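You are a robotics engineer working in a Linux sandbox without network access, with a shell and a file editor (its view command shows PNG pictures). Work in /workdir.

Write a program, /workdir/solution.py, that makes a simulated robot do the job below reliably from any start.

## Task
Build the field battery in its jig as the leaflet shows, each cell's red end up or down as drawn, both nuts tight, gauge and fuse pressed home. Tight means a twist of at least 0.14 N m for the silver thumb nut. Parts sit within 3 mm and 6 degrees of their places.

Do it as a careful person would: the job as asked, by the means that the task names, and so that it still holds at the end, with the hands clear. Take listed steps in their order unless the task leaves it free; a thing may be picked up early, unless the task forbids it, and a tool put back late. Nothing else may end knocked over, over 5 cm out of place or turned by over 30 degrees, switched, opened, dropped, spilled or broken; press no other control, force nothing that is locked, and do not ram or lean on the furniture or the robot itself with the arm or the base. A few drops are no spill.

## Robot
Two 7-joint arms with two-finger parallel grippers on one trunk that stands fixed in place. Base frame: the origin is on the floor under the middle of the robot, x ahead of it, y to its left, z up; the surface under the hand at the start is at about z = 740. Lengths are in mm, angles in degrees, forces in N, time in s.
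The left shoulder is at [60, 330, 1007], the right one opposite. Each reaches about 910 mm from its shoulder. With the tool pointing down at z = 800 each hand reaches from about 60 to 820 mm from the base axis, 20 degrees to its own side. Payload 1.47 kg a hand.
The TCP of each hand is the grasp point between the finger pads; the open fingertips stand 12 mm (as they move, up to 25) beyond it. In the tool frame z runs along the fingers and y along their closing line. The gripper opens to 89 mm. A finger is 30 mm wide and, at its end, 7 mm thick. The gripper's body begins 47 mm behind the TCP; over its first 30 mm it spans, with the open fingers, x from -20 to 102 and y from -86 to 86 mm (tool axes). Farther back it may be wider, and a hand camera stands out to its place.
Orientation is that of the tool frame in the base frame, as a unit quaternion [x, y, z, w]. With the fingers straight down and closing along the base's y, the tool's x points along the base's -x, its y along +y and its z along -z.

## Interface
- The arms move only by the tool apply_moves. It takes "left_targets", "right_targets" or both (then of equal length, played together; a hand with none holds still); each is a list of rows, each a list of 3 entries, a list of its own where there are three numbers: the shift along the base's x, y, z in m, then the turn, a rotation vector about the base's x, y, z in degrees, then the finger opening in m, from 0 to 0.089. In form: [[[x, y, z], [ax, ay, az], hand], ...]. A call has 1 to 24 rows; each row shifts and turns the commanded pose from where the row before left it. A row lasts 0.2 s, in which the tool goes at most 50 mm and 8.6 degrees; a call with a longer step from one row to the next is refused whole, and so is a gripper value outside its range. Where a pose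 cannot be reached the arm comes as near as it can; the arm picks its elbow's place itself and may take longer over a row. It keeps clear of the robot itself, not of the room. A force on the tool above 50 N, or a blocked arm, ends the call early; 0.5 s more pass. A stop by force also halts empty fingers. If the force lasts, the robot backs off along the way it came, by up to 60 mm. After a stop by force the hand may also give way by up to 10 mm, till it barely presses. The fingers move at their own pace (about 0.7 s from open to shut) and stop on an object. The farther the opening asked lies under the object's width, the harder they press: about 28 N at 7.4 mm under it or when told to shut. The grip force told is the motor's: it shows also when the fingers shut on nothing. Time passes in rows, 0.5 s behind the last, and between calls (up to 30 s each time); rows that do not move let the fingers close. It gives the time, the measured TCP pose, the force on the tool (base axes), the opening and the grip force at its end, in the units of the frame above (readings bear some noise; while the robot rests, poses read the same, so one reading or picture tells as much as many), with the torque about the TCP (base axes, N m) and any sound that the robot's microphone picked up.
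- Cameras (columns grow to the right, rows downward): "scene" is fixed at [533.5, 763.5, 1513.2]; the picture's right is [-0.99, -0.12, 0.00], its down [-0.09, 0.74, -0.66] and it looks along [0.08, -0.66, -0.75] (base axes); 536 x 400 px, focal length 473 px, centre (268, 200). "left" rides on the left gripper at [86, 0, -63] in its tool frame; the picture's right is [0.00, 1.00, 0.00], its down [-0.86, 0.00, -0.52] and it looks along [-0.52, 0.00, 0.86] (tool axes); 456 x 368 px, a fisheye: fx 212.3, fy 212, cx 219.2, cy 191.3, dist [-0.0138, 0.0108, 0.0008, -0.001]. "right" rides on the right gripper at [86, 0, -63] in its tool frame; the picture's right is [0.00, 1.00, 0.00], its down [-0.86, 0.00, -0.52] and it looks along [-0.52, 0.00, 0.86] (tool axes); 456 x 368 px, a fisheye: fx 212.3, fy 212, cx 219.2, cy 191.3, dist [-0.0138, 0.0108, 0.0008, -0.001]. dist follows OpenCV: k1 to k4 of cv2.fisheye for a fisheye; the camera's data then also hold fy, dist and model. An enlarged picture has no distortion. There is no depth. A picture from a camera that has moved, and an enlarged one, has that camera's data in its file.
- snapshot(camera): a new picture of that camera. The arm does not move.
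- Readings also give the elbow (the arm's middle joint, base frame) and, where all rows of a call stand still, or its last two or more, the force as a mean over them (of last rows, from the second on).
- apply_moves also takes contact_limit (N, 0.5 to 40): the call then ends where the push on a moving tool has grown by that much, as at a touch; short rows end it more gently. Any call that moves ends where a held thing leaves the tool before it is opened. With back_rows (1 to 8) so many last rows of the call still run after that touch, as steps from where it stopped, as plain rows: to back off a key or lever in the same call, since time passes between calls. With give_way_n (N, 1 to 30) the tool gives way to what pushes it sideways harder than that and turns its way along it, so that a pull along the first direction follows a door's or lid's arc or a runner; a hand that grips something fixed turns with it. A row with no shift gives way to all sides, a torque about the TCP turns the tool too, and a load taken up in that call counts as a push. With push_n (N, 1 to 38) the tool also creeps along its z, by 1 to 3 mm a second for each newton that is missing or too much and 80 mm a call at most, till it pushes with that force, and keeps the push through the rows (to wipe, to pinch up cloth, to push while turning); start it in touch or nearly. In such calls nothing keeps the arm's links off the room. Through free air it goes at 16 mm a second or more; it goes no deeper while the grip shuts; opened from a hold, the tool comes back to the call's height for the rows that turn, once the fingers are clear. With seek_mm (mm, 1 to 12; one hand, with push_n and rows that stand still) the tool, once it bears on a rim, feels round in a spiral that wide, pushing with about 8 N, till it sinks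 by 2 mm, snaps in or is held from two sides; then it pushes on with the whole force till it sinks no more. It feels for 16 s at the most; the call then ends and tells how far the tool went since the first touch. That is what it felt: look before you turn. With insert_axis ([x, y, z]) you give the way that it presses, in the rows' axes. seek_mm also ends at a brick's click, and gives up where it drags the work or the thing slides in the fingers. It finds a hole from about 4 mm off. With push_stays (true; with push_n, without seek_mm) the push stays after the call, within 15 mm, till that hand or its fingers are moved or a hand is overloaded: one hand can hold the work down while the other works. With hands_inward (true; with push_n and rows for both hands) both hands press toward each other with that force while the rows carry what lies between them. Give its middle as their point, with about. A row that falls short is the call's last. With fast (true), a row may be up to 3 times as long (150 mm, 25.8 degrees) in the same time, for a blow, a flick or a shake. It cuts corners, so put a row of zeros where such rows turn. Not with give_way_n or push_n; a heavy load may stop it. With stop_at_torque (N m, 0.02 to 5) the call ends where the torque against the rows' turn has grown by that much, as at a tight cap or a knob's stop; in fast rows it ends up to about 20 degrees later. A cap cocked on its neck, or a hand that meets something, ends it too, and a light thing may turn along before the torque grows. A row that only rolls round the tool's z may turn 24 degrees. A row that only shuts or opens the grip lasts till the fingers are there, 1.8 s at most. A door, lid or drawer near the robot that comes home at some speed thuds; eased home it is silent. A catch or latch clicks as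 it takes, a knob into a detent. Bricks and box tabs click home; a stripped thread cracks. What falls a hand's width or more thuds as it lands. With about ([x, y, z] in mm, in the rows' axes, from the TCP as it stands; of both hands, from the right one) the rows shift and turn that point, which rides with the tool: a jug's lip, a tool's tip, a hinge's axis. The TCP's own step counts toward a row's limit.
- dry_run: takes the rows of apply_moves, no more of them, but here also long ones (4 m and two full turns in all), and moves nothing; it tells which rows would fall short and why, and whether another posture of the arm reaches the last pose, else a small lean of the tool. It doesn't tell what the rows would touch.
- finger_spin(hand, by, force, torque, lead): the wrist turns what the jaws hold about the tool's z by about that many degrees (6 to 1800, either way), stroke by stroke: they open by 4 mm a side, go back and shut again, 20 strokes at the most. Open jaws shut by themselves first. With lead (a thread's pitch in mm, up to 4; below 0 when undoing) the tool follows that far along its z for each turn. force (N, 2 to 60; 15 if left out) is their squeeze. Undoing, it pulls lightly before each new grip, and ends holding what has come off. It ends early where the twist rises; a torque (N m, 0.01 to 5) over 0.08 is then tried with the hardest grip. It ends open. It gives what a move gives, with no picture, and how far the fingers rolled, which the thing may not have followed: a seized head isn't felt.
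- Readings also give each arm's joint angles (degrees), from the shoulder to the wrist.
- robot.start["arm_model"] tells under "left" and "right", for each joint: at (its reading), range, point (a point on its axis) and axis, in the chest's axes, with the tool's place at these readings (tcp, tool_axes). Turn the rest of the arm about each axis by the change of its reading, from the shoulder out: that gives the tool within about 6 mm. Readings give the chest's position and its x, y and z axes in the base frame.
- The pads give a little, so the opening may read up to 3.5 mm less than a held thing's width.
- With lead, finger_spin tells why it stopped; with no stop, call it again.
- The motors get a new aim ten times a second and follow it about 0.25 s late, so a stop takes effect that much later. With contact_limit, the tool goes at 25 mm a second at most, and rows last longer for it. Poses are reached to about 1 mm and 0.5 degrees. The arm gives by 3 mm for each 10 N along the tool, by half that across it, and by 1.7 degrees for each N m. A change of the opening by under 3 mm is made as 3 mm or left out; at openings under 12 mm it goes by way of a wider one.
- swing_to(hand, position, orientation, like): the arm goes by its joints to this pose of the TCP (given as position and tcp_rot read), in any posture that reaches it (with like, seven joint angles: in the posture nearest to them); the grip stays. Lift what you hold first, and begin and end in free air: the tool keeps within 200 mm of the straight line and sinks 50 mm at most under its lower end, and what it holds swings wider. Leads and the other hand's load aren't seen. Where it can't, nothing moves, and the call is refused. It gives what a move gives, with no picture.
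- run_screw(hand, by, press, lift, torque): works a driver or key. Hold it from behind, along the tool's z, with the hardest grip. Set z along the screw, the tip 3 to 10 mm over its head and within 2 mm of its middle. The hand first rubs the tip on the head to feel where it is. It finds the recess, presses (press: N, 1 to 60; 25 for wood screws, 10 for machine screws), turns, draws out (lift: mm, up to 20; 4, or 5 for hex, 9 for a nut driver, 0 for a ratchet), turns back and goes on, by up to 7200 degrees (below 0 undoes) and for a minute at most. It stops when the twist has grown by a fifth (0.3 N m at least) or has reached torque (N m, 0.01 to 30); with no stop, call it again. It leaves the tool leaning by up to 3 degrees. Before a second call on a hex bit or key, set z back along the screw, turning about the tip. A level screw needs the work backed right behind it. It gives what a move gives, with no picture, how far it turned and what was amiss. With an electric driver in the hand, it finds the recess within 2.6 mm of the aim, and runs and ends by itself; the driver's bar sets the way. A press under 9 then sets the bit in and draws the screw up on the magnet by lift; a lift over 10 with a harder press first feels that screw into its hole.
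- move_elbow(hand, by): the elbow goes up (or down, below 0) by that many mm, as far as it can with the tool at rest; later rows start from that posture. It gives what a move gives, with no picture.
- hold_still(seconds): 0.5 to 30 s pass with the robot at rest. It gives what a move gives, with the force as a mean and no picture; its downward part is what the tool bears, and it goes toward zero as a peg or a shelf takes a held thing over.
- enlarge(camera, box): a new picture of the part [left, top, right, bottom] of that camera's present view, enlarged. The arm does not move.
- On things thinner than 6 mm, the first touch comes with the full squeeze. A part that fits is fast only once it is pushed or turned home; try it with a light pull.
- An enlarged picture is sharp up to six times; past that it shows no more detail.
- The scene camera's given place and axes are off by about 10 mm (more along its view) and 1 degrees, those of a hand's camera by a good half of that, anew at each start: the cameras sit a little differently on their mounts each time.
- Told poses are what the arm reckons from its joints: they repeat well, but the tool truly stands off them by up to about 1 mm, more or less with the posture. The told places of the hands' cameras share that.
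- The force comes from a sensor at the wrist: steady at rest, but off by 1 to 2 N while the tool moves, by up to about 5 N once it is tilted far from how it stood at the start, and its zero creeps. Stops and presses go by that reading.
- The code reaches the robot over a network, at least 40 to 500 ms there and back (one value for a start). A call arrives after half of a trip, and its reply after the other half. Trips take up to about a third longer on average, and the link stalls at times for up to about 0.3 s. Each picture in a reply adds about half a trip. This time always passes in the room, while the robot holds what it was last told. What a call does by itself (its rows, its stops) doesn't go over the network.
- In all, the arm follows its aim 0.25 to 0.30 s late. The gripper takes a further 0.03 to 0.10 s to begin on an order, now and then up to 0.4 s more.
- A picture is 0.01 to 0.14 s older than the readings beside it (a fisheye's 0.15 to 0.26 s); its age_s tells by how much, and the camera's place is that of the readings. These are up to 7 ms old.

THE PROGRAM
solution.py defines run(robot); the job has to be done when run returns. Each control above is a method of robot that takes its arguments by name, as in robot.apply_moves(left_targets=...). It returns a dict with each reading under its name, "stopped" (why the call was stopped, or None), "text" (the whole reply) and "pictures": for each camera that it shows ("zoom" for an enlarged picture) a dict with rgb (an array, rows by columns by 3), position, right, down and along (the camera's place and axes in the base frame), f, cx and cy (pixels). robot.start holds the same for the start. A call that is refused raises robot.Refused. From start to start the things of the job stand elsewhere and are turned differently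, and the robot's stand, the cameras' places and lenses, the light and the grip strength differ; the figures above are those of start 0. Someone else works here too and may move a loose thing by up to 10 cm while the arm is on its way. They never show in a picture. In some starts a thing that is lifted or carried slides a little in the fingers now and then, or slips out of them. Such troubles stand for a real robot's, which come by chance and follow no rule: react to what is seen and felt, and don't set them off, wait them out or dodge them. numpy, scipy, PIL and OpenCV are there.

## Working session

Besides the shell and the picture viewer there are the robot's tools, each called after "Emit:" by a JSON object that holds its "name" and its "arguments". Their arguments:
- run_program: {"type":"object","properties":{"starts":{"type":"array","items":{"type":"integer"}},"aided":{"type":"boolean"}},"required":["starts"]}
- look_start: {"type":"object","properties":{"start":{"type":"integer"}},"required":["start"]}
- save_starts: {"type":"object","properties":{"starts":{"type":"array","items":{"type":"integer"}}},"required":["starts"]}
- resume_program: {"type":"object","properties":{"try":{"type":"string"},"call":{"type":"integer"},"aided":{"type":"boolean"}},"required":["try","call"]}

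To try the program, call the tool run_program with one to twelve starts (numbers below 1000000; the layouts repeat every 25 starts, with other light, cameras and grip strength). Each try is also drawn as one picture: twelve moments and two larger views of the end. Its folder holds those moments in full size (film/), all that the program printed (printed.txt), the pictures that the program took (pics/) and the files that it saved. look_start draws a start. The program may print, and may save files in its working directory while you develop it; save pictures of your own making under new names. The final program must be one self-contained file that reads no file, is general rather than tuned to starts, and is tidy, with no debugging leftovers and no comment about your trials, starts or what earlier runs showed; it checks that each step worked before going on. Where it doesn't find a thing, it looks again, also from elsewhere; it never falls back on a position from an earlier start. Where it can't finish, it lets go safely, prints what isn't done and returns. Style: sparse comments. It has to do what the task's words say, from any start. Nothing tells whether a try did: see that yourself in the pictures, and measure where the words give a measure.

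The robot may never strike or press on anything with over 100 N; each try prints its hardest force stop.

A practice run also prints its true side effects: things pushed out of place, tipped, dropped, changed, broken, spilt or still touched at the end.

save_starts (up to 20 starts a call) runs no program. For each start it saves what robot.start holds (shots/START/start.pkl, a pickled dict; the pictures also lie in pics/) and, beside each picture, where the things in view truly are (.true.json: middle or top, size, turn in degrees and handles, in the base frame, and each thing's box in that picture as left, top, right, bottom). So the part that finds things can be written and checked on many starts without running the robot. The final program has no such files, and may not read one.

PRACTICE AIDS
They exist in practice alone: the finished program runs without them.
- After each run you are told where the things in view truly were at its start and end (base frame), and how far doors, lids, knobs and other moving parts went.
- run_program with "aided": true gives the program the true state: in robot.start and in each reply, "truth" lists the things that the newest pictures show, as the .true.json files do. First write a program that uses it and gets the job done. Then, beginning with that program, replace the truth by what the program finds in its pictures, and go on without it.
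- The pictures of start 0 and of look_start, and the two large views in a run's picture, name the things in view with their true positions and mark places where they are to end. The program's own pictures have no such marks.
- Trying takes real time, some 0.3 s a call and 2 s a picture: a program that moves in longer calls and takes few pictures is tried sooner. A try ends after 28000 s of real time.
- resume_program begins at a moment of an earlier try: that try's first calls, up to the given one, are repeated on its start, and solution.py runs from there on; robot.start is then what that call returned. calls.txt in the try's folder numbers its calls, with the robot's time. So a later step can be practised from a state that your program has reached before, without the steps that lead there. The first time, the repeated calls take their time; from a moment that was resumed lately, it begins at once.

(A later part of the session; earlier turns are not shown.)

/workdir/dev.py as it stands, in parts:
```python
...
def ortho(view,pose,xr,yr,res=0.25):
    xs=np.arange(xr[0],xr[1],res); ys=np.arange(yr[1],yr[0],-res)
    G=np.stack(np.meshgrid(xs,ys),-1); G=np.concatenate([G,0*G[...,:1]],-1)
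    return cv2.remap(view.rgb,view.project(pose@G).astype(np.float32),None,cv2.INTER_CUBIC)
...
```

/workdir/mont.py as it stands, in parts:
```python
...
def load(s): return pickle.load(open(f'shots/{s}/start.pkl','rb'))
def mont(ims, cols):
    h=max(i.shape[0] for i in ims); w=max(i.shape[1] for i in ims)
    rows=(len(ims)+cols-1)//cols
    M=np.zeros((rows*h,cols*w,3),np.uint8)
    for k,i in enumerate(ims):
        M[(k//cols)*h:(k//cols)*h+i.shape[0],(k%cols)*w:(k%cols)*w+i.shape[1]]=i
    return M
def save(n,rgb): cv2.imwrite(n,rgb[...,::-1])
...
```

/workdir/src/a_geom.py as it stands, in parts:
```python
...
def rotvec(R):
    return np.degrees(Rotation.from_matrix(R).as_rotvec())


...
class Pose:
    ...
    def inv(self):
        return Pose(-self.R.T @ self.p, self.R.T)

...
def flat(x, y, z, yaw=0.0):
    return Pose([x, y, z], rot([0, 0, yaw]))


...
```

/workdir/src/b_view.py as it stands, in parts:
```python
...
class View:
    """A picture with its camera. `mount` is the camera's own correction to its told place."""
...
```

```bash
cd /workdir && cat t3.py t4.py tab.py mont.py show.py && python tab.py | head -60
```

```text
from dev import *
L=getlog(7); m=np.array([-0.33,8.06,-7.82,0.24,0.1,0.19]); mr=np.zeros(6)
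V=[View(l[2],m if l[1]=='left' else mr) for l in L]
def make(p,k):
    s=Shape(2.0)
    if k=='jig':
        s.rect(0,0,p['zw'],p['lx'],p['ly'])
        for i in(-1.5,-.5,.5,1.5):
            for j in(-.5,.5):
                x,y=i*p['px'],j*p['py']
                s.circle(x,y,p['zc'],p['ro']).circle(x,y,p['zc'],p['ri']).tube(x,y,p['ro'],p['zb'],p['zc'],p['ri'],False).circle(x,y,p['zb'],p['rd'])
        for i in(-1,1):
            x=i*p['xs']; s.tube(x,0,p['rp'],p['zb'],p['zp']).circle(x,0,p['zp'],p['rp']).tube(x,0,p['rs'],p['zp'],p['zs']).circle(x,0,p['zs'],p['rs']*.8)
    if k=='nut': s.circle(0,0,p['nz'],p['rn']).circle(0,0,p['nz'],p['rh'])
    if k=='frame':
        for i in(-1.5,-.5,.5,1.5):
            for j in(-.5,.5):
                x,y=i*p['fpx'],j*p['fpy']
                s.circle(x,y,p['fz'],p['fro']).circle(x,y,p['fz'],p['fri'])
        for i in(-1,1):
            s.circle(i*p['fe'],0,p['fez'],p['feh']).circle(i*p['fe'],0,p['fez'],p['fer'])
        for x,l in((-p['fx1'],p['fl1']),(p['fx1'],p['fl1']),(0,p['fl2'])):
            s.rect(x,0,p['fzt'],l,p['fw']).rect(x,0,p['fzt'],l-2*p['ft'],p['fw']-2*p['ft'])
            for j in(-1,1): s.solid(x,j*(p['fw']-p['ft'])/2,l,p['ft'],0,p['fzt']).solid(x+j*(l-p['ft'])/2,0,p['ft'],p['fw'],0,p['fzt'])
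        for i in(-1,1): s.line([i*p['fxe'],-27,p['fze']],[i*p['fxe'],-9,p['fze']]).line([i*p['fxe'],27,p['fze']],[i*p['fxe'],9,p['fze']])
    if k=='lid':
        s.box(0,0,p['llx'],p['lly'],0,p['lz'])
        for i in(-1,1): s.circle(i*p['lh'],0,p['lz'],p['lhr']).box(p['hx'],i*p['hy'],p['hlx'],p['hly'],p['lz'],p['hz']).rect(p['hx'],i*p['hy'],p['hz'],p['hix'],p['hiy'])
        s.box(p['sx'],0,p['slx'],p['sly'],p['lz'],p['sz']).rect(p['sx'],0,p['sz'],p['six'],p['siy'])
    if k=='gauge':
        s.box(0,0,p['gx'],p['gy'],p['g0'],p['g1']).rect(p['dx'],0,p['g1']+.2,p['dlx'],p['dly']).circle(p['ex'],0,p['ez'],p['er'])
    if k=='fuse':
        s.box(p['ux'],0,p['ulx'],p['uly'],0,p['uz'])
        for i in(-1,1): s.rect(p['bx'],i*p['by'],p['bz'],p['blx'],p['bly'])
    return s
par={'zw': 7.1, 'lx': 199.66, 'ly': 61.1, 'px': 36.1, 'py': 31.14, 'zc': 21.22, 'ro': 13.15, 'ri': 9.37, 'zb': 8.45, 'rd': 6.27, 'xs': 86.43, 'rp': 6.85, 'zp': 59.22, 'rs': 2.45, 'zs': 108.38, 'rn': 10.95, 'rh': 2.35,'nz':12,
'fpx':36,'fpy':31,'fz':13,'fro':13,'fri':9.7,'fe':86.3,'fez':13,'feh':2.9,'fer':8.2,'fx1':54,'fl1':28,'fl2':64,'fzt':18,'fw':58,'ft':2,'fxe':79,'fze':13,
'llx':196,'lly':44,'lz':10,'lh':86.3,'lhr':2.9,'hx':24,'hy':8,'hlx':28,'hly':6,'hz':18,'hix':24,'hiy':2.5,'sx':-34,'slx':20,'sly':7,'sz':18,'six':17,'siy':3}
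def poses(x,k):
    i=['jig','nut','frame','lid'].index(k)*3; return flat(x[i],x[i+1],740,x[i+2])
if __name__=='__main__':
  obs=[(v,'jig') for v in V[:12]]+[(V[i],'nut') for i in(0,1,3,4,6,7,9,10)]+[(V[i],'frame') for i in(0,3,6,9,12,13,14,15)]+[(V[i],'lid') for i in(12,13,14,15)]
  x=[707.93,78.82,-102.83,657.9,218.2,0,573,91,88,478,65,-104]
  par,x=geofit(obs,make,par,[],x,poses,[m],(6,4))
  par,x=geofit(obs,make,par,[k for k in par if k not in('fzt',)],x,poses,[m],(4,3,2,2))
  save('v/z.png',mont([draw(V[i],[(make(par,k),poses(x,k)) for k in('frame','lid')],2) for i in(13,14)],2))
from dev import *
L=getlog(8); m=np.array([-0.4,7.95,-7.0,0.24,0.13,0.14])
def tp(r,h): return Pose(r[h+'_position'],Rotation.from_quat(r[h+'_tcp_rot']).as_matrix())
def grid(im,xr,yr,res,st):
    im=(255*(im/255.)**0.55).astype(np.uint8)
    for x in range(int(np.ceil(xr[0]/st)*st),xr[1],st):
        u=int((x-xr[0])/res); cv2.line(im,(u,0),(u,im.shape[0]),(0,255,255) if x==0 else (90,140,200),1); cv2.putText(im,str(x),(u+1,10),0,.33,(255,255,0))
    for y in range(int(np.ceil(yr[0]/st)*st),yr[1],st):
        v=int((yr[1]-y)/res); cv2.line(im,(0,v),(im.shape[1],v),(0,255,255) if y==0 else (90,140,200),1); cv2.putText(im,str(y),(1,v-1),0,.33,(255,255,0))
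    return im
ims=[]
for l in L[:4]:
    v=View(l[2],m); T=tp(l[3],'right')@Pose([-13,0,0],np.array([Y,Z,X]).T)
    ims.append(grid(ortho(v,T,(-85,10),(-75,35),.25),(-85,10),(-75,35),.25,10))
l=L[5]; v=View(l[2],m); T=tp(l[3],'right'); sg=np.sign((T.inv@v.pose.p)[1])
ims.append(grid(ortho(v,T@Pose([0,15*sg,0],np.array([X,Z,-Y]).T),(-45,50),(-75,35),.25),(-45,50),(-75,35),.25,10))
l=L[7]; v=View(l[2],m); T=tp(l[3],'right')
ims.append(grid(ortho(v,T@Pose([0,0,0],np.array([X,Z,-Y]).T),(-125,160),(-290,40),.75),(-125,160),(-290,40),.75,40))
save('v/z.png',mont(ims,3))
save('v/y.png',mont([(255*(l[2]['rgb']/255.)**0.6).astype(np.uint8) for l in L[4:5]+L[8:11]],4))
import json,collections
allt={}
for s in range(25):
    T={}
    for c in ['scene','left','right']:
        for t in json.load(open(f'shots/{s}/pics/000_{c}.true.json'))['things']:
            T[(t['name'],tuple(t['centre']))]=t
    allt[s]=T
    print(s,' | '.join(f"{k[0].replace('lithium ','').replace(' contact block','').replace('silver thumb ','').replace('pack ','').replace('orange ','')} {int(k[1][0])},{int(k[1][1])},{int(k[1][2])} y{int(t['yaw'])}"+(f" t{t['tilt']}" if t['tilt'] else '') for k,t in sorted(T.items())))
print({k[0]:t['size'] for T in allt.values() for k,t in T.items()})
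import pickle, numpy as np, cv2, sys
def load(s): return pickle.load(open(f'shots/{s}/start.pkl','rb'))
def mont(ims, cols):
    h=max(i.shape[0] for i in ims); w=max(i.shape[1] for i in ims)
    rows=(len(ims)+cols-1)//cols
    M=np.zeros((rows*h,cols*w,3),np.uint8)
    for k,i in enumerate(ims):
        M[(k//cols)*h:(k//cols)*h+i.shape[0],(k%cols)*w:(k%cols)*w+i.shape[1]]=i
    return M
def save(n,rgb): cv2.imwrite(n,rgb[...,::-1])
if __name__=='__main__':
    for g,ss in enumerate([range(0,9),range(9,18),range(18,25)]):
        ims=[]
        for s in ss:
            im=load(s)['scene']['rgb'].copy() if 'scene' in load(s) else load(s)['pictures']['scene']['rgb'].copy()
            cv2.putText(im,str(s),(5,25),0,0.9,(255,255,0),2); ims.append(im)
        save(f'v/scene{g}.png',mont(ims,3))
import sys,glob
from mont import *
d=sorted(glob.glob('runs/*'))[-1] if len(sys.argv)<2 or sys.argv[1]=='-' else glob.glob(f'runs/{sys.argv[1]}*')[0]
fs=[f for f in sorted(glob.glob(d+'/pics/*.png')) if '/000_' not in f]
a=int(sys.argv[2]) if len(sys.argv)>2 else 0; b=int(sys.argv[3]) if len(sys.argv)>3 else a+16
ims=[]
for f in fs[a:b]:
    im=cv2.imread(f)[...,::-1].copy(); cv2.putText(im,f.split('/')[-1][:-4],(3,14),0,0.5,(255,255,0),1); ims.append(im)
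print(d,len(fs))
save('v/z.png',mont(ims,int(sys.argv[4]) if len(sys.argv)>4 else 4))
0 black 386,-144,747 y109 | blue 560,-175,747 y-167 | cell 597,223,772 y-92 | cell 616,334,778 y-103 t180 | cell 635,460,772 y95 | cell 644,279,778 y-103 t180 | cell 704,415,772 y4 | cell 728,320,772 y-81 | cell 745,393,772 y82 | cell 864,378,772 y31 | frame 573,91,749 y88 | fuse 494,-72,743 y-104 t90 | lid 478,65,749 y-104 | red 580,-56,747 y-78 | nut 604,417,746 y-116 | nut 657,218,746 y39
1 black 545,137,747 y-39 | blue 642,154,747 y-149 | cell 205,600,772 y-61 | cell 299,684,772 y122 | cell 310,382,772 y-52 | cell 354,537,778 y-59 t180 | cell 357,440,772 y-122 | cell 364,664,772 y-73 | cell 413,516,778 y-59 t180 | cell 571,721,772 y107 | frame 480,347,749 y-58 | fuse 826,235,743 y-2 t90 | lid 432,278,749 y-52 | red 496,67,747 y43 | nut 321,611,746 y81 | nut 461,649,746 y180
2 black 425,-156,747 y-112 | blue 509,-193,747 y-74 | cell 492,244,772 y-31 | cell 495,-119,772 y158 | cell 616,234,778 y-103 t180 | cell 644,179,778 y-103 t180 | cell 741,180,772 y-153 | cell 781,187,772 y53 | cell 796,276,772 y-5 | cell 866,198,772 y121 | frame 584,4,749 y-101 | fuse 554,-312,743 y27 t90 | lid 497,26,749 y-103 | red 593,-146,747 y159 | nut 595,364,746 y21 | nut 696,328,746 y170
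3 black 451,-142,747 y-27 | blue 542,-237,747 y55 | cell 482,188,772 y83 | cell 546,346,772 y-102 | cell 618,229,778 y-100 t180 | cell 641,318,772 y-140 | cell 649,175,778 y-100 t180 | cell 697,328,772 y-17 | cell 736,188,772 y-173 | cell 845,282,772 y-129 | frame 585,6,749 y-103 | fuse 423,-240,743 y78 t90 | lid 509,37,749 y-95 | red 610,-140,747 y9 | nut 712,147,746 y-160 | nut 792,291,746 y25
4 black 457,-178,747 y10 | blue 472,-293,747 y75 | cell 456,-105,772 y24 | cell 517,284,772 y113 | cell 566,306,772 y35 | cell 606,134,772 y-96 | cell 616,234,778 y-90 t180 | cell 656,186,778 y-90 t180 | cell 740,310,772 y-146 | cell 746,159,772 y44 | frame 585,7,749 y-103 | fuse 557,-242,743 y-55 t90 | lid 497,26,749 y-103 | red 675,121,747 y80 | nut 736,253,746 y87 | nut 824,222,746 y-3
5 black 436,-262,747 y-84 | blue 552,-177,747 y68 | cell 485,231,772 y-49 | cell 559,365,772 y-160 | cell 615,248,778 y-93 t180 | cell 642,130,772 y33 | cell 653,199,778 y-93 t180 | cell 678,327,772 y154 | cell 721,215,772 y-127 | cell 905,195,772 y-48 | frame 570,12,749 y-87 | fuse 622,-123,743 y128 t90 | lid 497,26,749 y-103 | red 434,-187,747 y99 | nut 721,317,746 y-49 | nut 820,237,746 y-17
6 black 489,-375,747 y171 | blue 494,-288,747 y-79 | cell 460,159,772 y-73 | cell 562,168,778 y14 | cell 599,250,772 y-145 | cell 613,146,778 y-96 t180 | cell 648,94,778 y-96 t180 | cell 732,152,772 y-79 | cell 780,136,772 y14 | cell 781,92,772 y46 | frame 531,-89,749 y-100 | fuse 376,-117,743 y178 t90 | lid 447,-74,749 y-103 | red 409,-269,747 y106 | nut 516,202,746 y64 | nut 646,28,746 y-50
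7 black 433,-305,747 y134 | blue 485,-397,747 y-46 | cell 508,199,772 y170 | cell 562,158,772 y-65 | cell 575,88,778 y-102 t180 | cell 604,32,778 y-102 t180 | cell 617,-25,772 y24 | cell 681,140,772 y-24 | cell 683,70,772 y-12 | cell 783,124,772 y65 | frame 539,-145,749 y-103 | fuse 366,-246,743 y87 t90 | lid 453,-143,749 y-98 | red 509,-296,747 y-167 | nut 669,12,746 y-145 | nut 789,64,746 y-128
8 black 411,-252,747 y160 | blue 499,-267,747 y107 | cell 494,140,772 y-6 | cell 594,95,772 y123 | cell 605,291,772 y113 | cell 613,185,778 y-99 t180 | cell 636,254,772 y88 | cell 645,131,778 y-99 t180 | cell 675,256,772 y-80 | cell 738,144,772 y143 | frame 587,-43,749 y-98 | fuse 587,-267,743 y105 t90 | lid 497,-24,749 y-103 | red 472,-176,747 y-62 | nut 587,-189,746 y80 | nut 822,180,746 y-23
9 black 453,-151,747 y47 | blue 586,-132,747 y-96 | cell 550,391,772 y-98 | cell 616,234,778 y-103 t180 | cell 644,179,778 y-103 t180 | cell 701,245,772 y39 | cell 709,140,772 y104 | cell 709,299,772 y-137 | cell 797,270,772 y-88 | cell 836,284,772 y102 | frame 578,24,749 y-92 | fuse 453,-220,743 y114 t90 | lid 497,26,749 y-103 | red 534,-273,747 y65 | nut 574,318,746 y-87 | nut 761,169,746 y-72
10 black 440,-253,747 y-81 | blue 547,-189,747 y-69 | cell 515,207,772 y-156 | cell 558,186,772 y-73 | cell 590,343,772 y-53 | cell 621,119,772 y-176 | cell 668,387,772 y-13 | cell 683,127,772 y-130 | cell 683,263,778 y-68 t180 | cell 738,233,778 y-68 t180 | frame 583,-10,749 y-93 | fuse 619,-148,743 y-70 t90 | lid 492,3,749 y-102 | red 432,-147,747 y-10 | nut 750,121,746 y-78 | nut 796,195,746 y-112
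11 black 449,-340,747 y-80 | blue 524,-241,747 y-13 | cell 415,-163,772 y64 | cell 482,115,772 y44 | cell 569,30,772 y-93 | cell 616,134,778 y-103 t180 | cell 640,215,772 y152 | cell 644,79,778 y-103 t180 | cell 704,263,772 y78 | cell 746,141,772 y161 | frame 585,-94,749 y-103 | fuse 507,-339,743 y140 t90 | lid 498,-77,749 y-100 | red 451,-255,747 y-14 | nut 478,72,746 y-101 | nut 544,248,746 y21
12 black 399,-317,747 y-67 | blue 494,-250,747 y-115 | cell 488,208,772 y172 | cell 527,221,772 y135 | cell 547,288,772 y-177 | cell 563,-243,772 y91 | cell 580,133,778 y-102 t180 | cell 609,78,778 y-102 t180 | cell 620,217,772 y83 | cell 776,190,772 y-142 | frame 537,-96,749 y-103 | fuse 535,-346,743 y33 t90 | lid 430,-93,749 y-113 | red 411,-252,747 y-51 | nut 694,54,746 y-168 | nut 820,170,746 y177
13 black 419,-233,747 y131 | blue 537,-233,747 y-68 | cell 608,247,778 y-101 t180 | cell 638,192,778 y-101 t180 | cell 683,122,772 y180 | cell 703,360,772 y55 | cell 728,202,772 y101 | cell 737,316,772 y163 | cell 745,126,772 y34 | cell 919,227,772 y-98 | frame 579,32,749 y-91 | fuse 535,-163,743 y-39 t90 | lid 504,4,749 y-98 | red 598,-139,747 y-66 | nut 716,163,746 y176 | nut 810,235,746 y-124
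14 black 460,-143,747 y169 | blue 473,-249,747 y155 | cell 588,311,772 y-134 | cell 616,234,778 y-103 t180 | cell 637,123,772 y68 | cell 644,179,778 y-103 t180 | cell 704,202,772 y-157 | cell 731,143,772 y175 | cell 734,248,772 y114 | cell 883,194,772 y-26 | frame 586,-10,749 y-98 | fuse 755,-221,743 y15 t90 | lid 465,19,749 y-107 | red 588,-152,747 y37 | nut 613,368,746 y156 | nut 857,300,746 y123
15 black 557,-174,747 y-96 | blue 548,-251,747 y135 | cell 489,174,772 y64 | cell 615,216,778 y30 | cell 658,138,772 y50 | cell 678,237,778 y-96 t180 | cell 679,382,772 y27 | cell 708,322,772 y55 | cell 713,185,778 y-96 t180 | cell 913,276,772 y111 | frame 585,7,749 y-103 | fuse 757,-247,743 y6 t90 | lid 487,21,749 y-109 | red 407,-199,747 y-19 | nut 529,222,746 y66 | nut 811,209,746 y132
16 black 493,-259,747 y97 | blue 459,-173,747 y104 | cell 469,160,772 y169 | cell 586,315,772 y55 | cell 589,392,772 y98 | cell 612,226,778 y-112 t180 | cell 631,166,778 y-112 t180 | cell 633,327,772 y-165 | cell 725,206,772 y-68 | cell 754,323,772 y-86 | frame 570,-30,749 y-91 | fuse 660,-305,743 y-101 t90 | lid 497,26,749 y-103 | red 746,-308,747 y-68 | nut 740,156,746 y66 | nut 835,259,746 y165
17 black 606,-86,747 y-168 | blue 537,-202,747 y104 | cell 439,-54,772 y84 | cell 576,343,772 y-12 | cell 674,183,772 y-173 | cell 700,283,778 y-94 t180 | cell 736,232,778 y-94 t180 | cell 770,368,772 y41 | cell 801,235,772 y172 | cell 836,344,772 y-67 | frame 585,56,749 y-103 | fuse 760,-255,743 y-108 t90 | lid 497,76,749 y-103 | red 751,-198,747 y1 | nut 524,-94,746 y-34 | nut 720,179,746 y-177
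18 black 365,-343,747 y179 | blue 488,-373,747 y139 | cell 557,74,778 y-96 t180 | cell 562,229,772 y64 | cell 592,22,778 y-96 t180 | cell 602,160,772 y-141 | cell 633,-10,772 y-82 | cell 663,91,772 y-167 | cell 791,167,772 y-97 | cell 826,82,772 y-44 | frame 532,-137,749 y-100 | fuse 554,-272,743 y-175 t90 | lid 447,-124,749 y-103 | red 488,-276,747 y-117 | nut 678,12,746 y-40 | nut 712,178,746 y-61
19 black 723,-502,747 y-102 | blue 448,-389,747 y-129 | cell 545,146,772 y68 | cell 566,-12,772 y-145 | cell 566,84,778 y-103 t180 | cell 594,29,778 y-103 t180 | cell 629,-25,772 y24 | cell 646,206,772 y-53 | cell 662,28,772 y86 | cell 767,64,772 y94 | frame 537,-204,749 y-93 | fuse 608,-316,743 y-123 t90 | lid 447,-136,749 y-98 | red 384,-309,747 y121 | nut 715,106,746 y-100 | nut 814,26,746 y73
20 black 412,-228,747 y152 | blue 494,-214,747 y-4 | cell 560,-136,772 y70 | cell 574,272,772 y5 | cell 605,222,778 y-86 t180 | cell 648,177,778 y-86 t180 | cell 697,350,772 y-24 | cell 734,251,772 y96 | cell 775,275,772 y94 | cell 867,194,772 y161 | frame 585,2,749 y-100 | fuse 699,-267,747 y-22 t89 | lid 498,14,749 y-96 | red 474,-143,747 y-94 | nut 717,158,746 y-155 | nut 793,179,746 y-25
21 black 429,-246,747 y-44 | blue 547,-216,747 y-84 | cell 568,314,772 y-154 | cell 616,234,778 y-103 t180 | cell 644,179,778 y-103 t180 | cell 645,117,772 y-11 | cell 704,391,772 y142 | cell 731,255,772 y-150 | cell 785,303,772 y-86 | cell 933,218,772 y164 | frame 604,-43,749 y93 | fuse 666,-308,743 y57 t90 | lid 496,18,749 y-114 | red 469,-136,747 y28 | nut 727,152,746 y96 | nut 808,199,746 y-1
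22 black 347,-317,747 y0 | blue 498,-418,747 y146 | cell 486,195,772 y168 | cell 569,-2,772 y-116 | cell 598,207,772 y4 | cell 609,96,778 y-85 t180 | cell 619,161,772 y13 | cell 653,52,778 y-85 t180 | cell 731,142,772 y-35 | cell 818,23,772 y11 | frame 538,-133,749 y-103 | fuse 531,-342,743 y163 t90 | lid 433,-173,749 y-105 | red 403,-314,747 y104 | nut 662,217,746 y68 | nut 764,31,746 y-50
23 black 499,-228,747 y75 | blue 558,-160,747 y-98 | cell 492,151,772 y5 | cell 527,149,749 y167 t90 | cell 571,126,772 y97 | cell 616,234,778 y-103 t180 | cell 642,125,772 y113 | cell 644,179,778 y-103 t180 | cell 730,303,772 y114 | cell 740,238,772 y-95 | frame 579,-1,749 y-101 | fuse 865,-229,743 y-13 t90 | lid 474,-10,749 y-99 | red 427,-164,747 y-31 | nut 592,349,746 y-112 | nut 716,178,746 y179
24 black 426,-171,747 y-146 | blue 558,-148,747 y164 | cell 554,286,772 y144 | cell 616,234,778 y-103 t180 | cell 634,320,772 y43 | cell 644,179,778 y-103 t180 | cell 699,151,772 y171 | cell 700,207,772 y162 | cell 702,332,772 y-11 | cell 742,158,772 y1 | frame 585,7,749 y-103 | fuse 583,-291,743 y60 t90 | lid 495,21,749 y-103 | red 501,-240,747 y1 | nut 778,182,746 y2 | nut 861,246,746 y73
{'lithium cell': [18.0, 18.0, 65.0], 'orange frame': [189.0, 58.0, 18.0], 'red contact block': [23.0, 52.0, 14.0], 'blue contact block': [59.0, 52.0, 14.0], 'black contact block': [23.0, 52.0, 14.0], 'pack lid': [196.0, 44.0, 18.0], 'silver thumb nut': [22.0, 21.0, 12.0], 'pack fuse': [19.0, 6.0, 20.0]}
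```

View /workdir/start0/pics/000_scene.png

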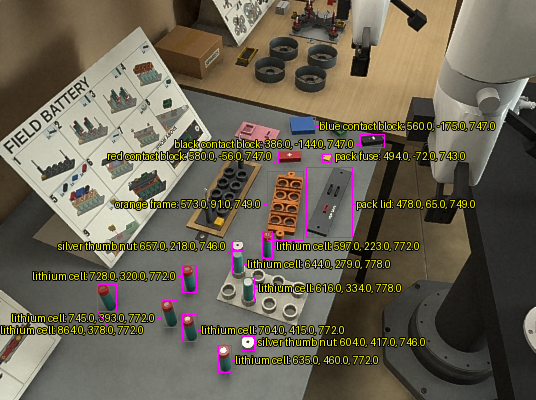

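```bash
cd /workdir && cat > ds.py <<'EOF'
from dev import *
DS={int(d.split('start')[1]):d for d in glob.glob('/workdir/runs/009_*')+glob.glob('/workdir/runs/010_*')}
def ds(s): return pickle.load(open(DS[s]+'/log.pkl','rb'))
EOF
python -c "
from ds import *
L=ds(20)
save('v/z.png',mont([l['pic']['rgb'] for l in L],5))
"
```

```text
(no output)
```

View /workdir/v/z.png

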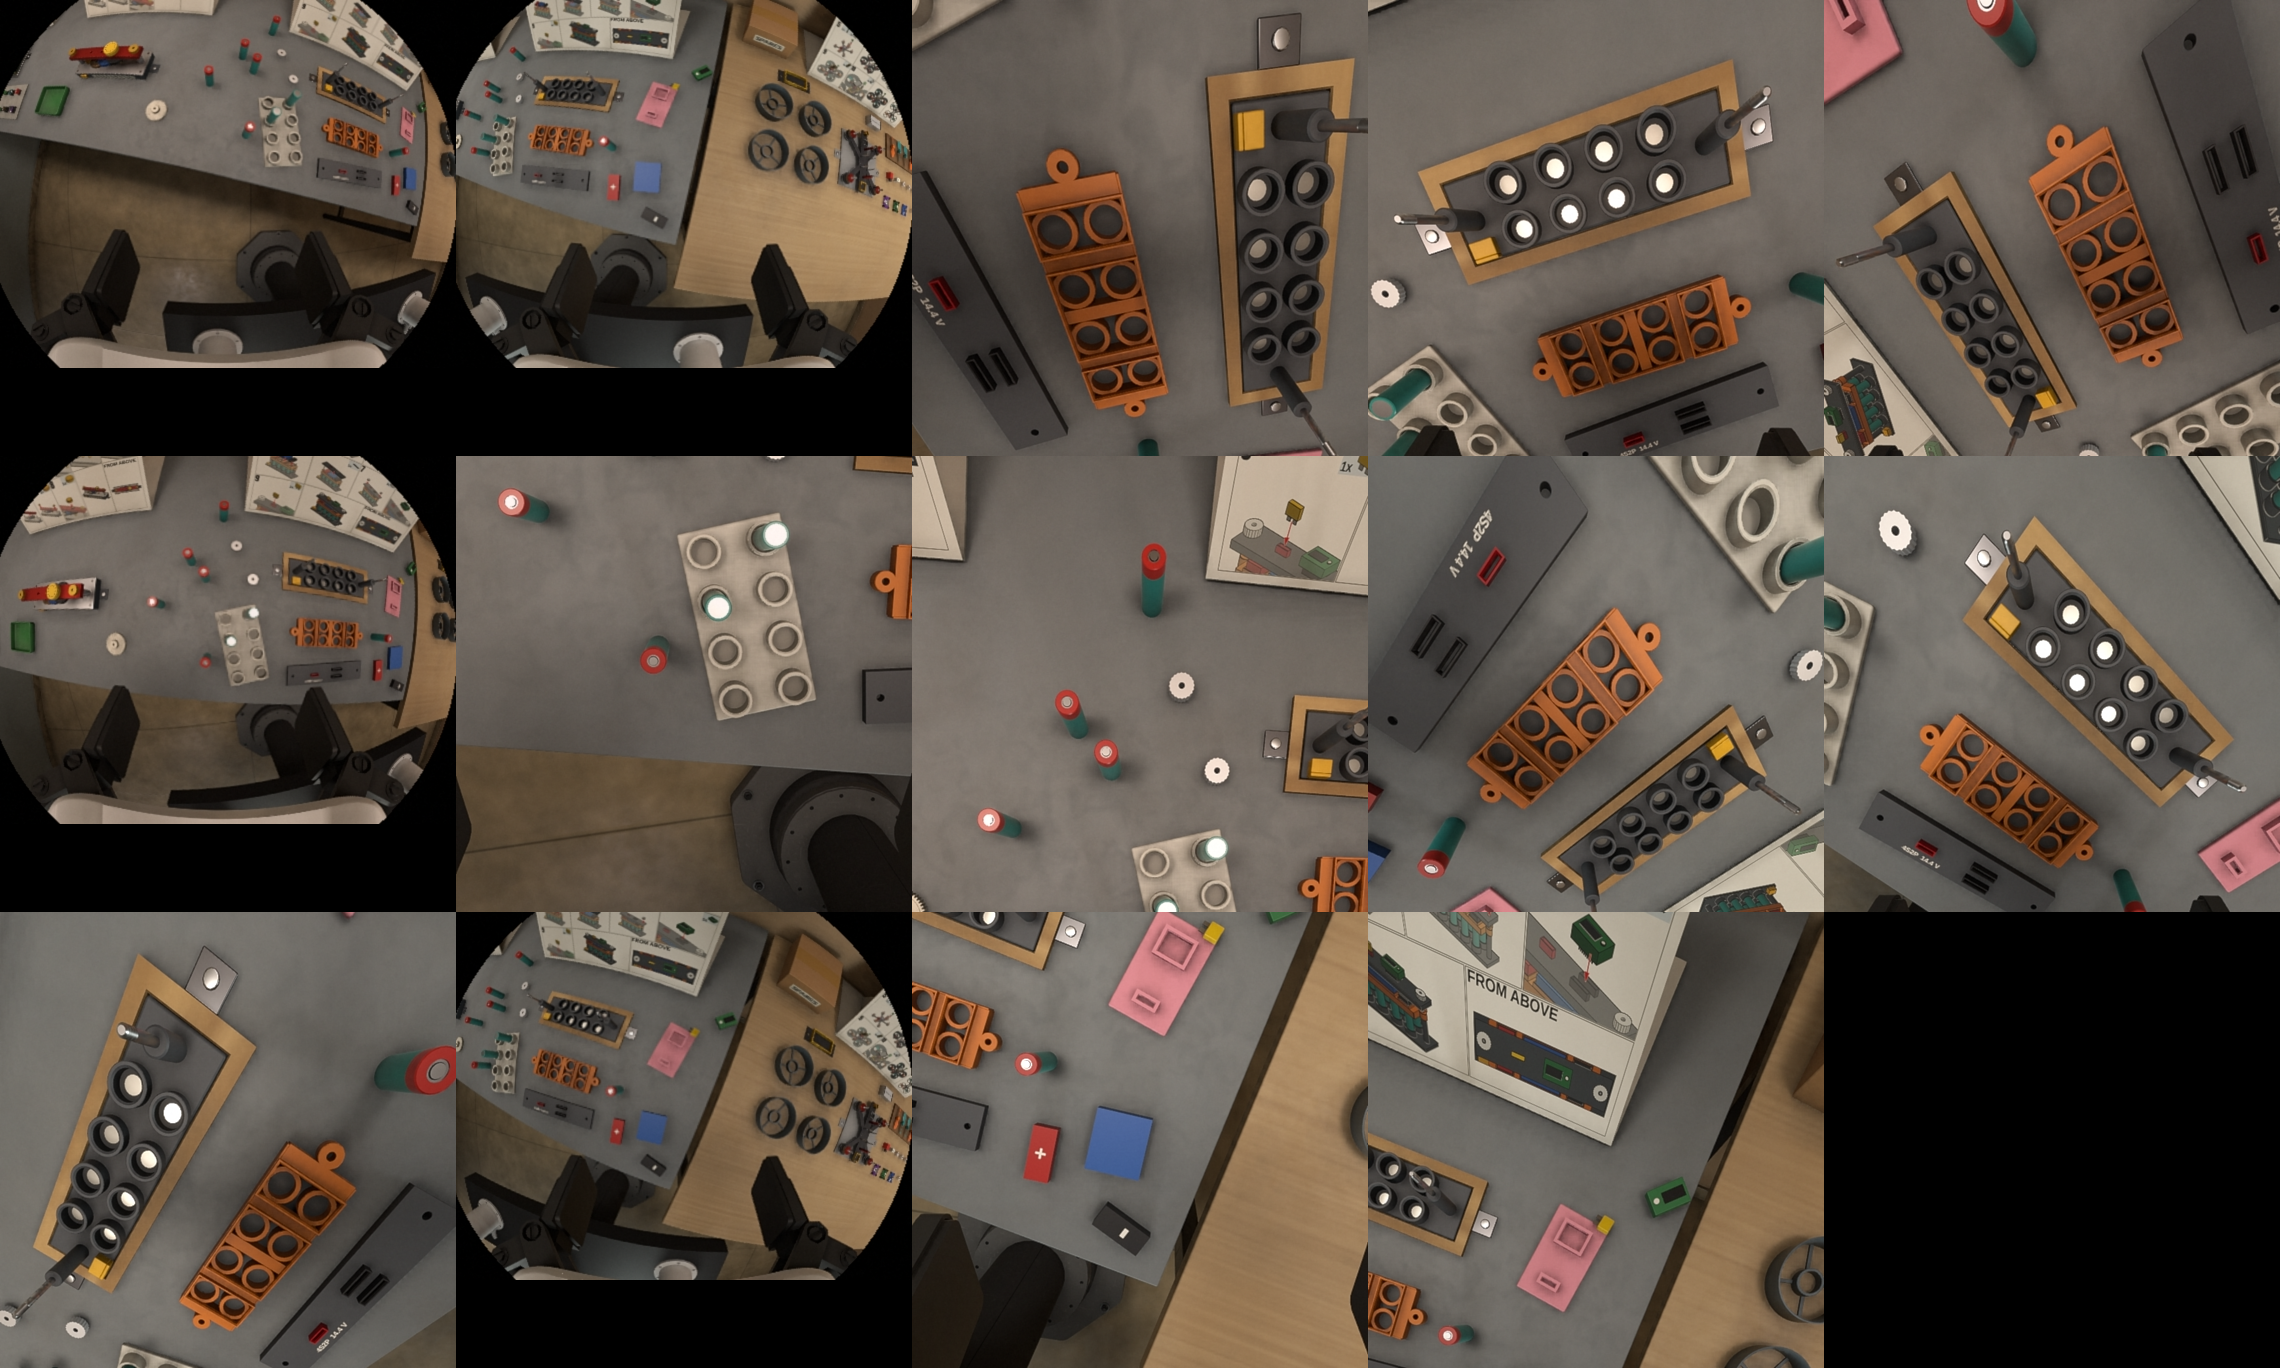

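```bash
cd /workdir && cat > t5.py <<'EOF'
from ds import *
ims=[]
for s in sorted(DS):
    L=ds(s); l=L[1]; v=View(l['pic'],np.zeros(6))
    o=ortho(v,flat(0,0,745,-90),(-760,560),(150,1050),3.0)
    ims.append(o)
save('v/z.png',mont(ims,4))
for s in (20,1):
  for l in ds(s):
    st=l['state']; h=l['side']; T=Pose(st[h+'_position'],Rotation.from_quat(st[h+'_tcp_rot']).as_matrix()); v=View(l['pic'],np.zeros(6))
    c=T.inv@v.told; print(s,l['tag'],h,c.p,rotvec(c.R),l['pic'].get('age_s'))
EOF
python t5.py
```

```text
20 home left [ 86.28  -1.3  -63.31] [-24.32 -24.33  87.63] 0.224
20 home right [ 85.85  -0.5  -63.59] [-24.29 -24.39  87.55] 0.239
20 cal left [ 87.08   0.   -63.4 ] [-24.39 -24.37  87.61] 0.225
20 cal left [ 85.84  -0.88 -63.44] [-24.28 -24.43  87.57] 0.223
20 cal left [ 85.29   0.5  -63.22] [-24.49 -24.48  87.63] 0.228
20 wide left [ 86.08  -0.8  -63.11] [-24.45 -24.45  87.66] 0.237
20 survey left [ 86.08  -0.8  -63.11] [-24.45 -24.45  87.66] 0.226
20 survey left [ 86.08  -0.8  -63.11] [-24.45 -24.45  87.66] 0.249
20 cal right [ 86.64  -0.02 -63.23] [-24.37 -24.27  87.5 ] 0.241
20 cal right [ 85.93  -0.48 -63.28] [-24.26 -24.38  87.55] 0.246
20 cal right [ 85.88   0.38 -63.02] [-24.47 -24.46  87.53] 0.245
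20 wide right [ 85.87  -0.27 -63.55] [-24.3  -24.46  87.6 ] 0.223
20 survey right [ 85.87  -0.27 -63.55] [-24.3  -24.46  87.6 ] 0.233
20 survey right [ 85.87  -0.27 -63.55] [-24.3  -24.46  87.6 ] 0.235
1 home left [ 86.98   0.9  -63.12] [-24.34 -24.33  87.58] 0.235
1 home right [ 86.71  -0.1  -62.5 ] [-24.4  -24.32  87.68] 0.205
1 cal left [ 85.42   0.72 -63.26] [-24.37 -24.5   87.54] 0.237
1 cal left [ 86.99   0.62 -63.06] [-24.43 -24.29  87.67] 0.244
1 cal left [ 86.67  -1.01 -62.92] [-24.36 -24.41  87.58] 0.226
1 wide left [ 86.42   1.27 -63.37] [-24.44 -24.48  87.63] 0.233
1 survey left [ 86.42   1.27 -63.37] [-24.44 -24.47  87.63] 0.235
1 survey left [ 86.42   1.27 -63.37] [-24.44 -24.47  87.63] 0.255
1 cal right [ 85.81   0.28 -62.9 ] [-24.41 -24.49  87.59] 0.208
1 cal right [ 86.64   0.61 -62.8 ] [-24.51 -24.45  87.67] 0.191
1 cal right [ 86.48  -0.31 -63.09] [-24.28 -24.4   87.65] 0.207
1 wide right [ 86.97   0.14 -62.58] [-24.51 -24.45  87.59] 0.19
1 survey right [ 86.97   0.14 -62.58] [-24.5  -24.45  87.59] 0.21
1 survey right [ 86.97   0.14 -62.58] [-24.5  -24.45  87.59] 0.196
```

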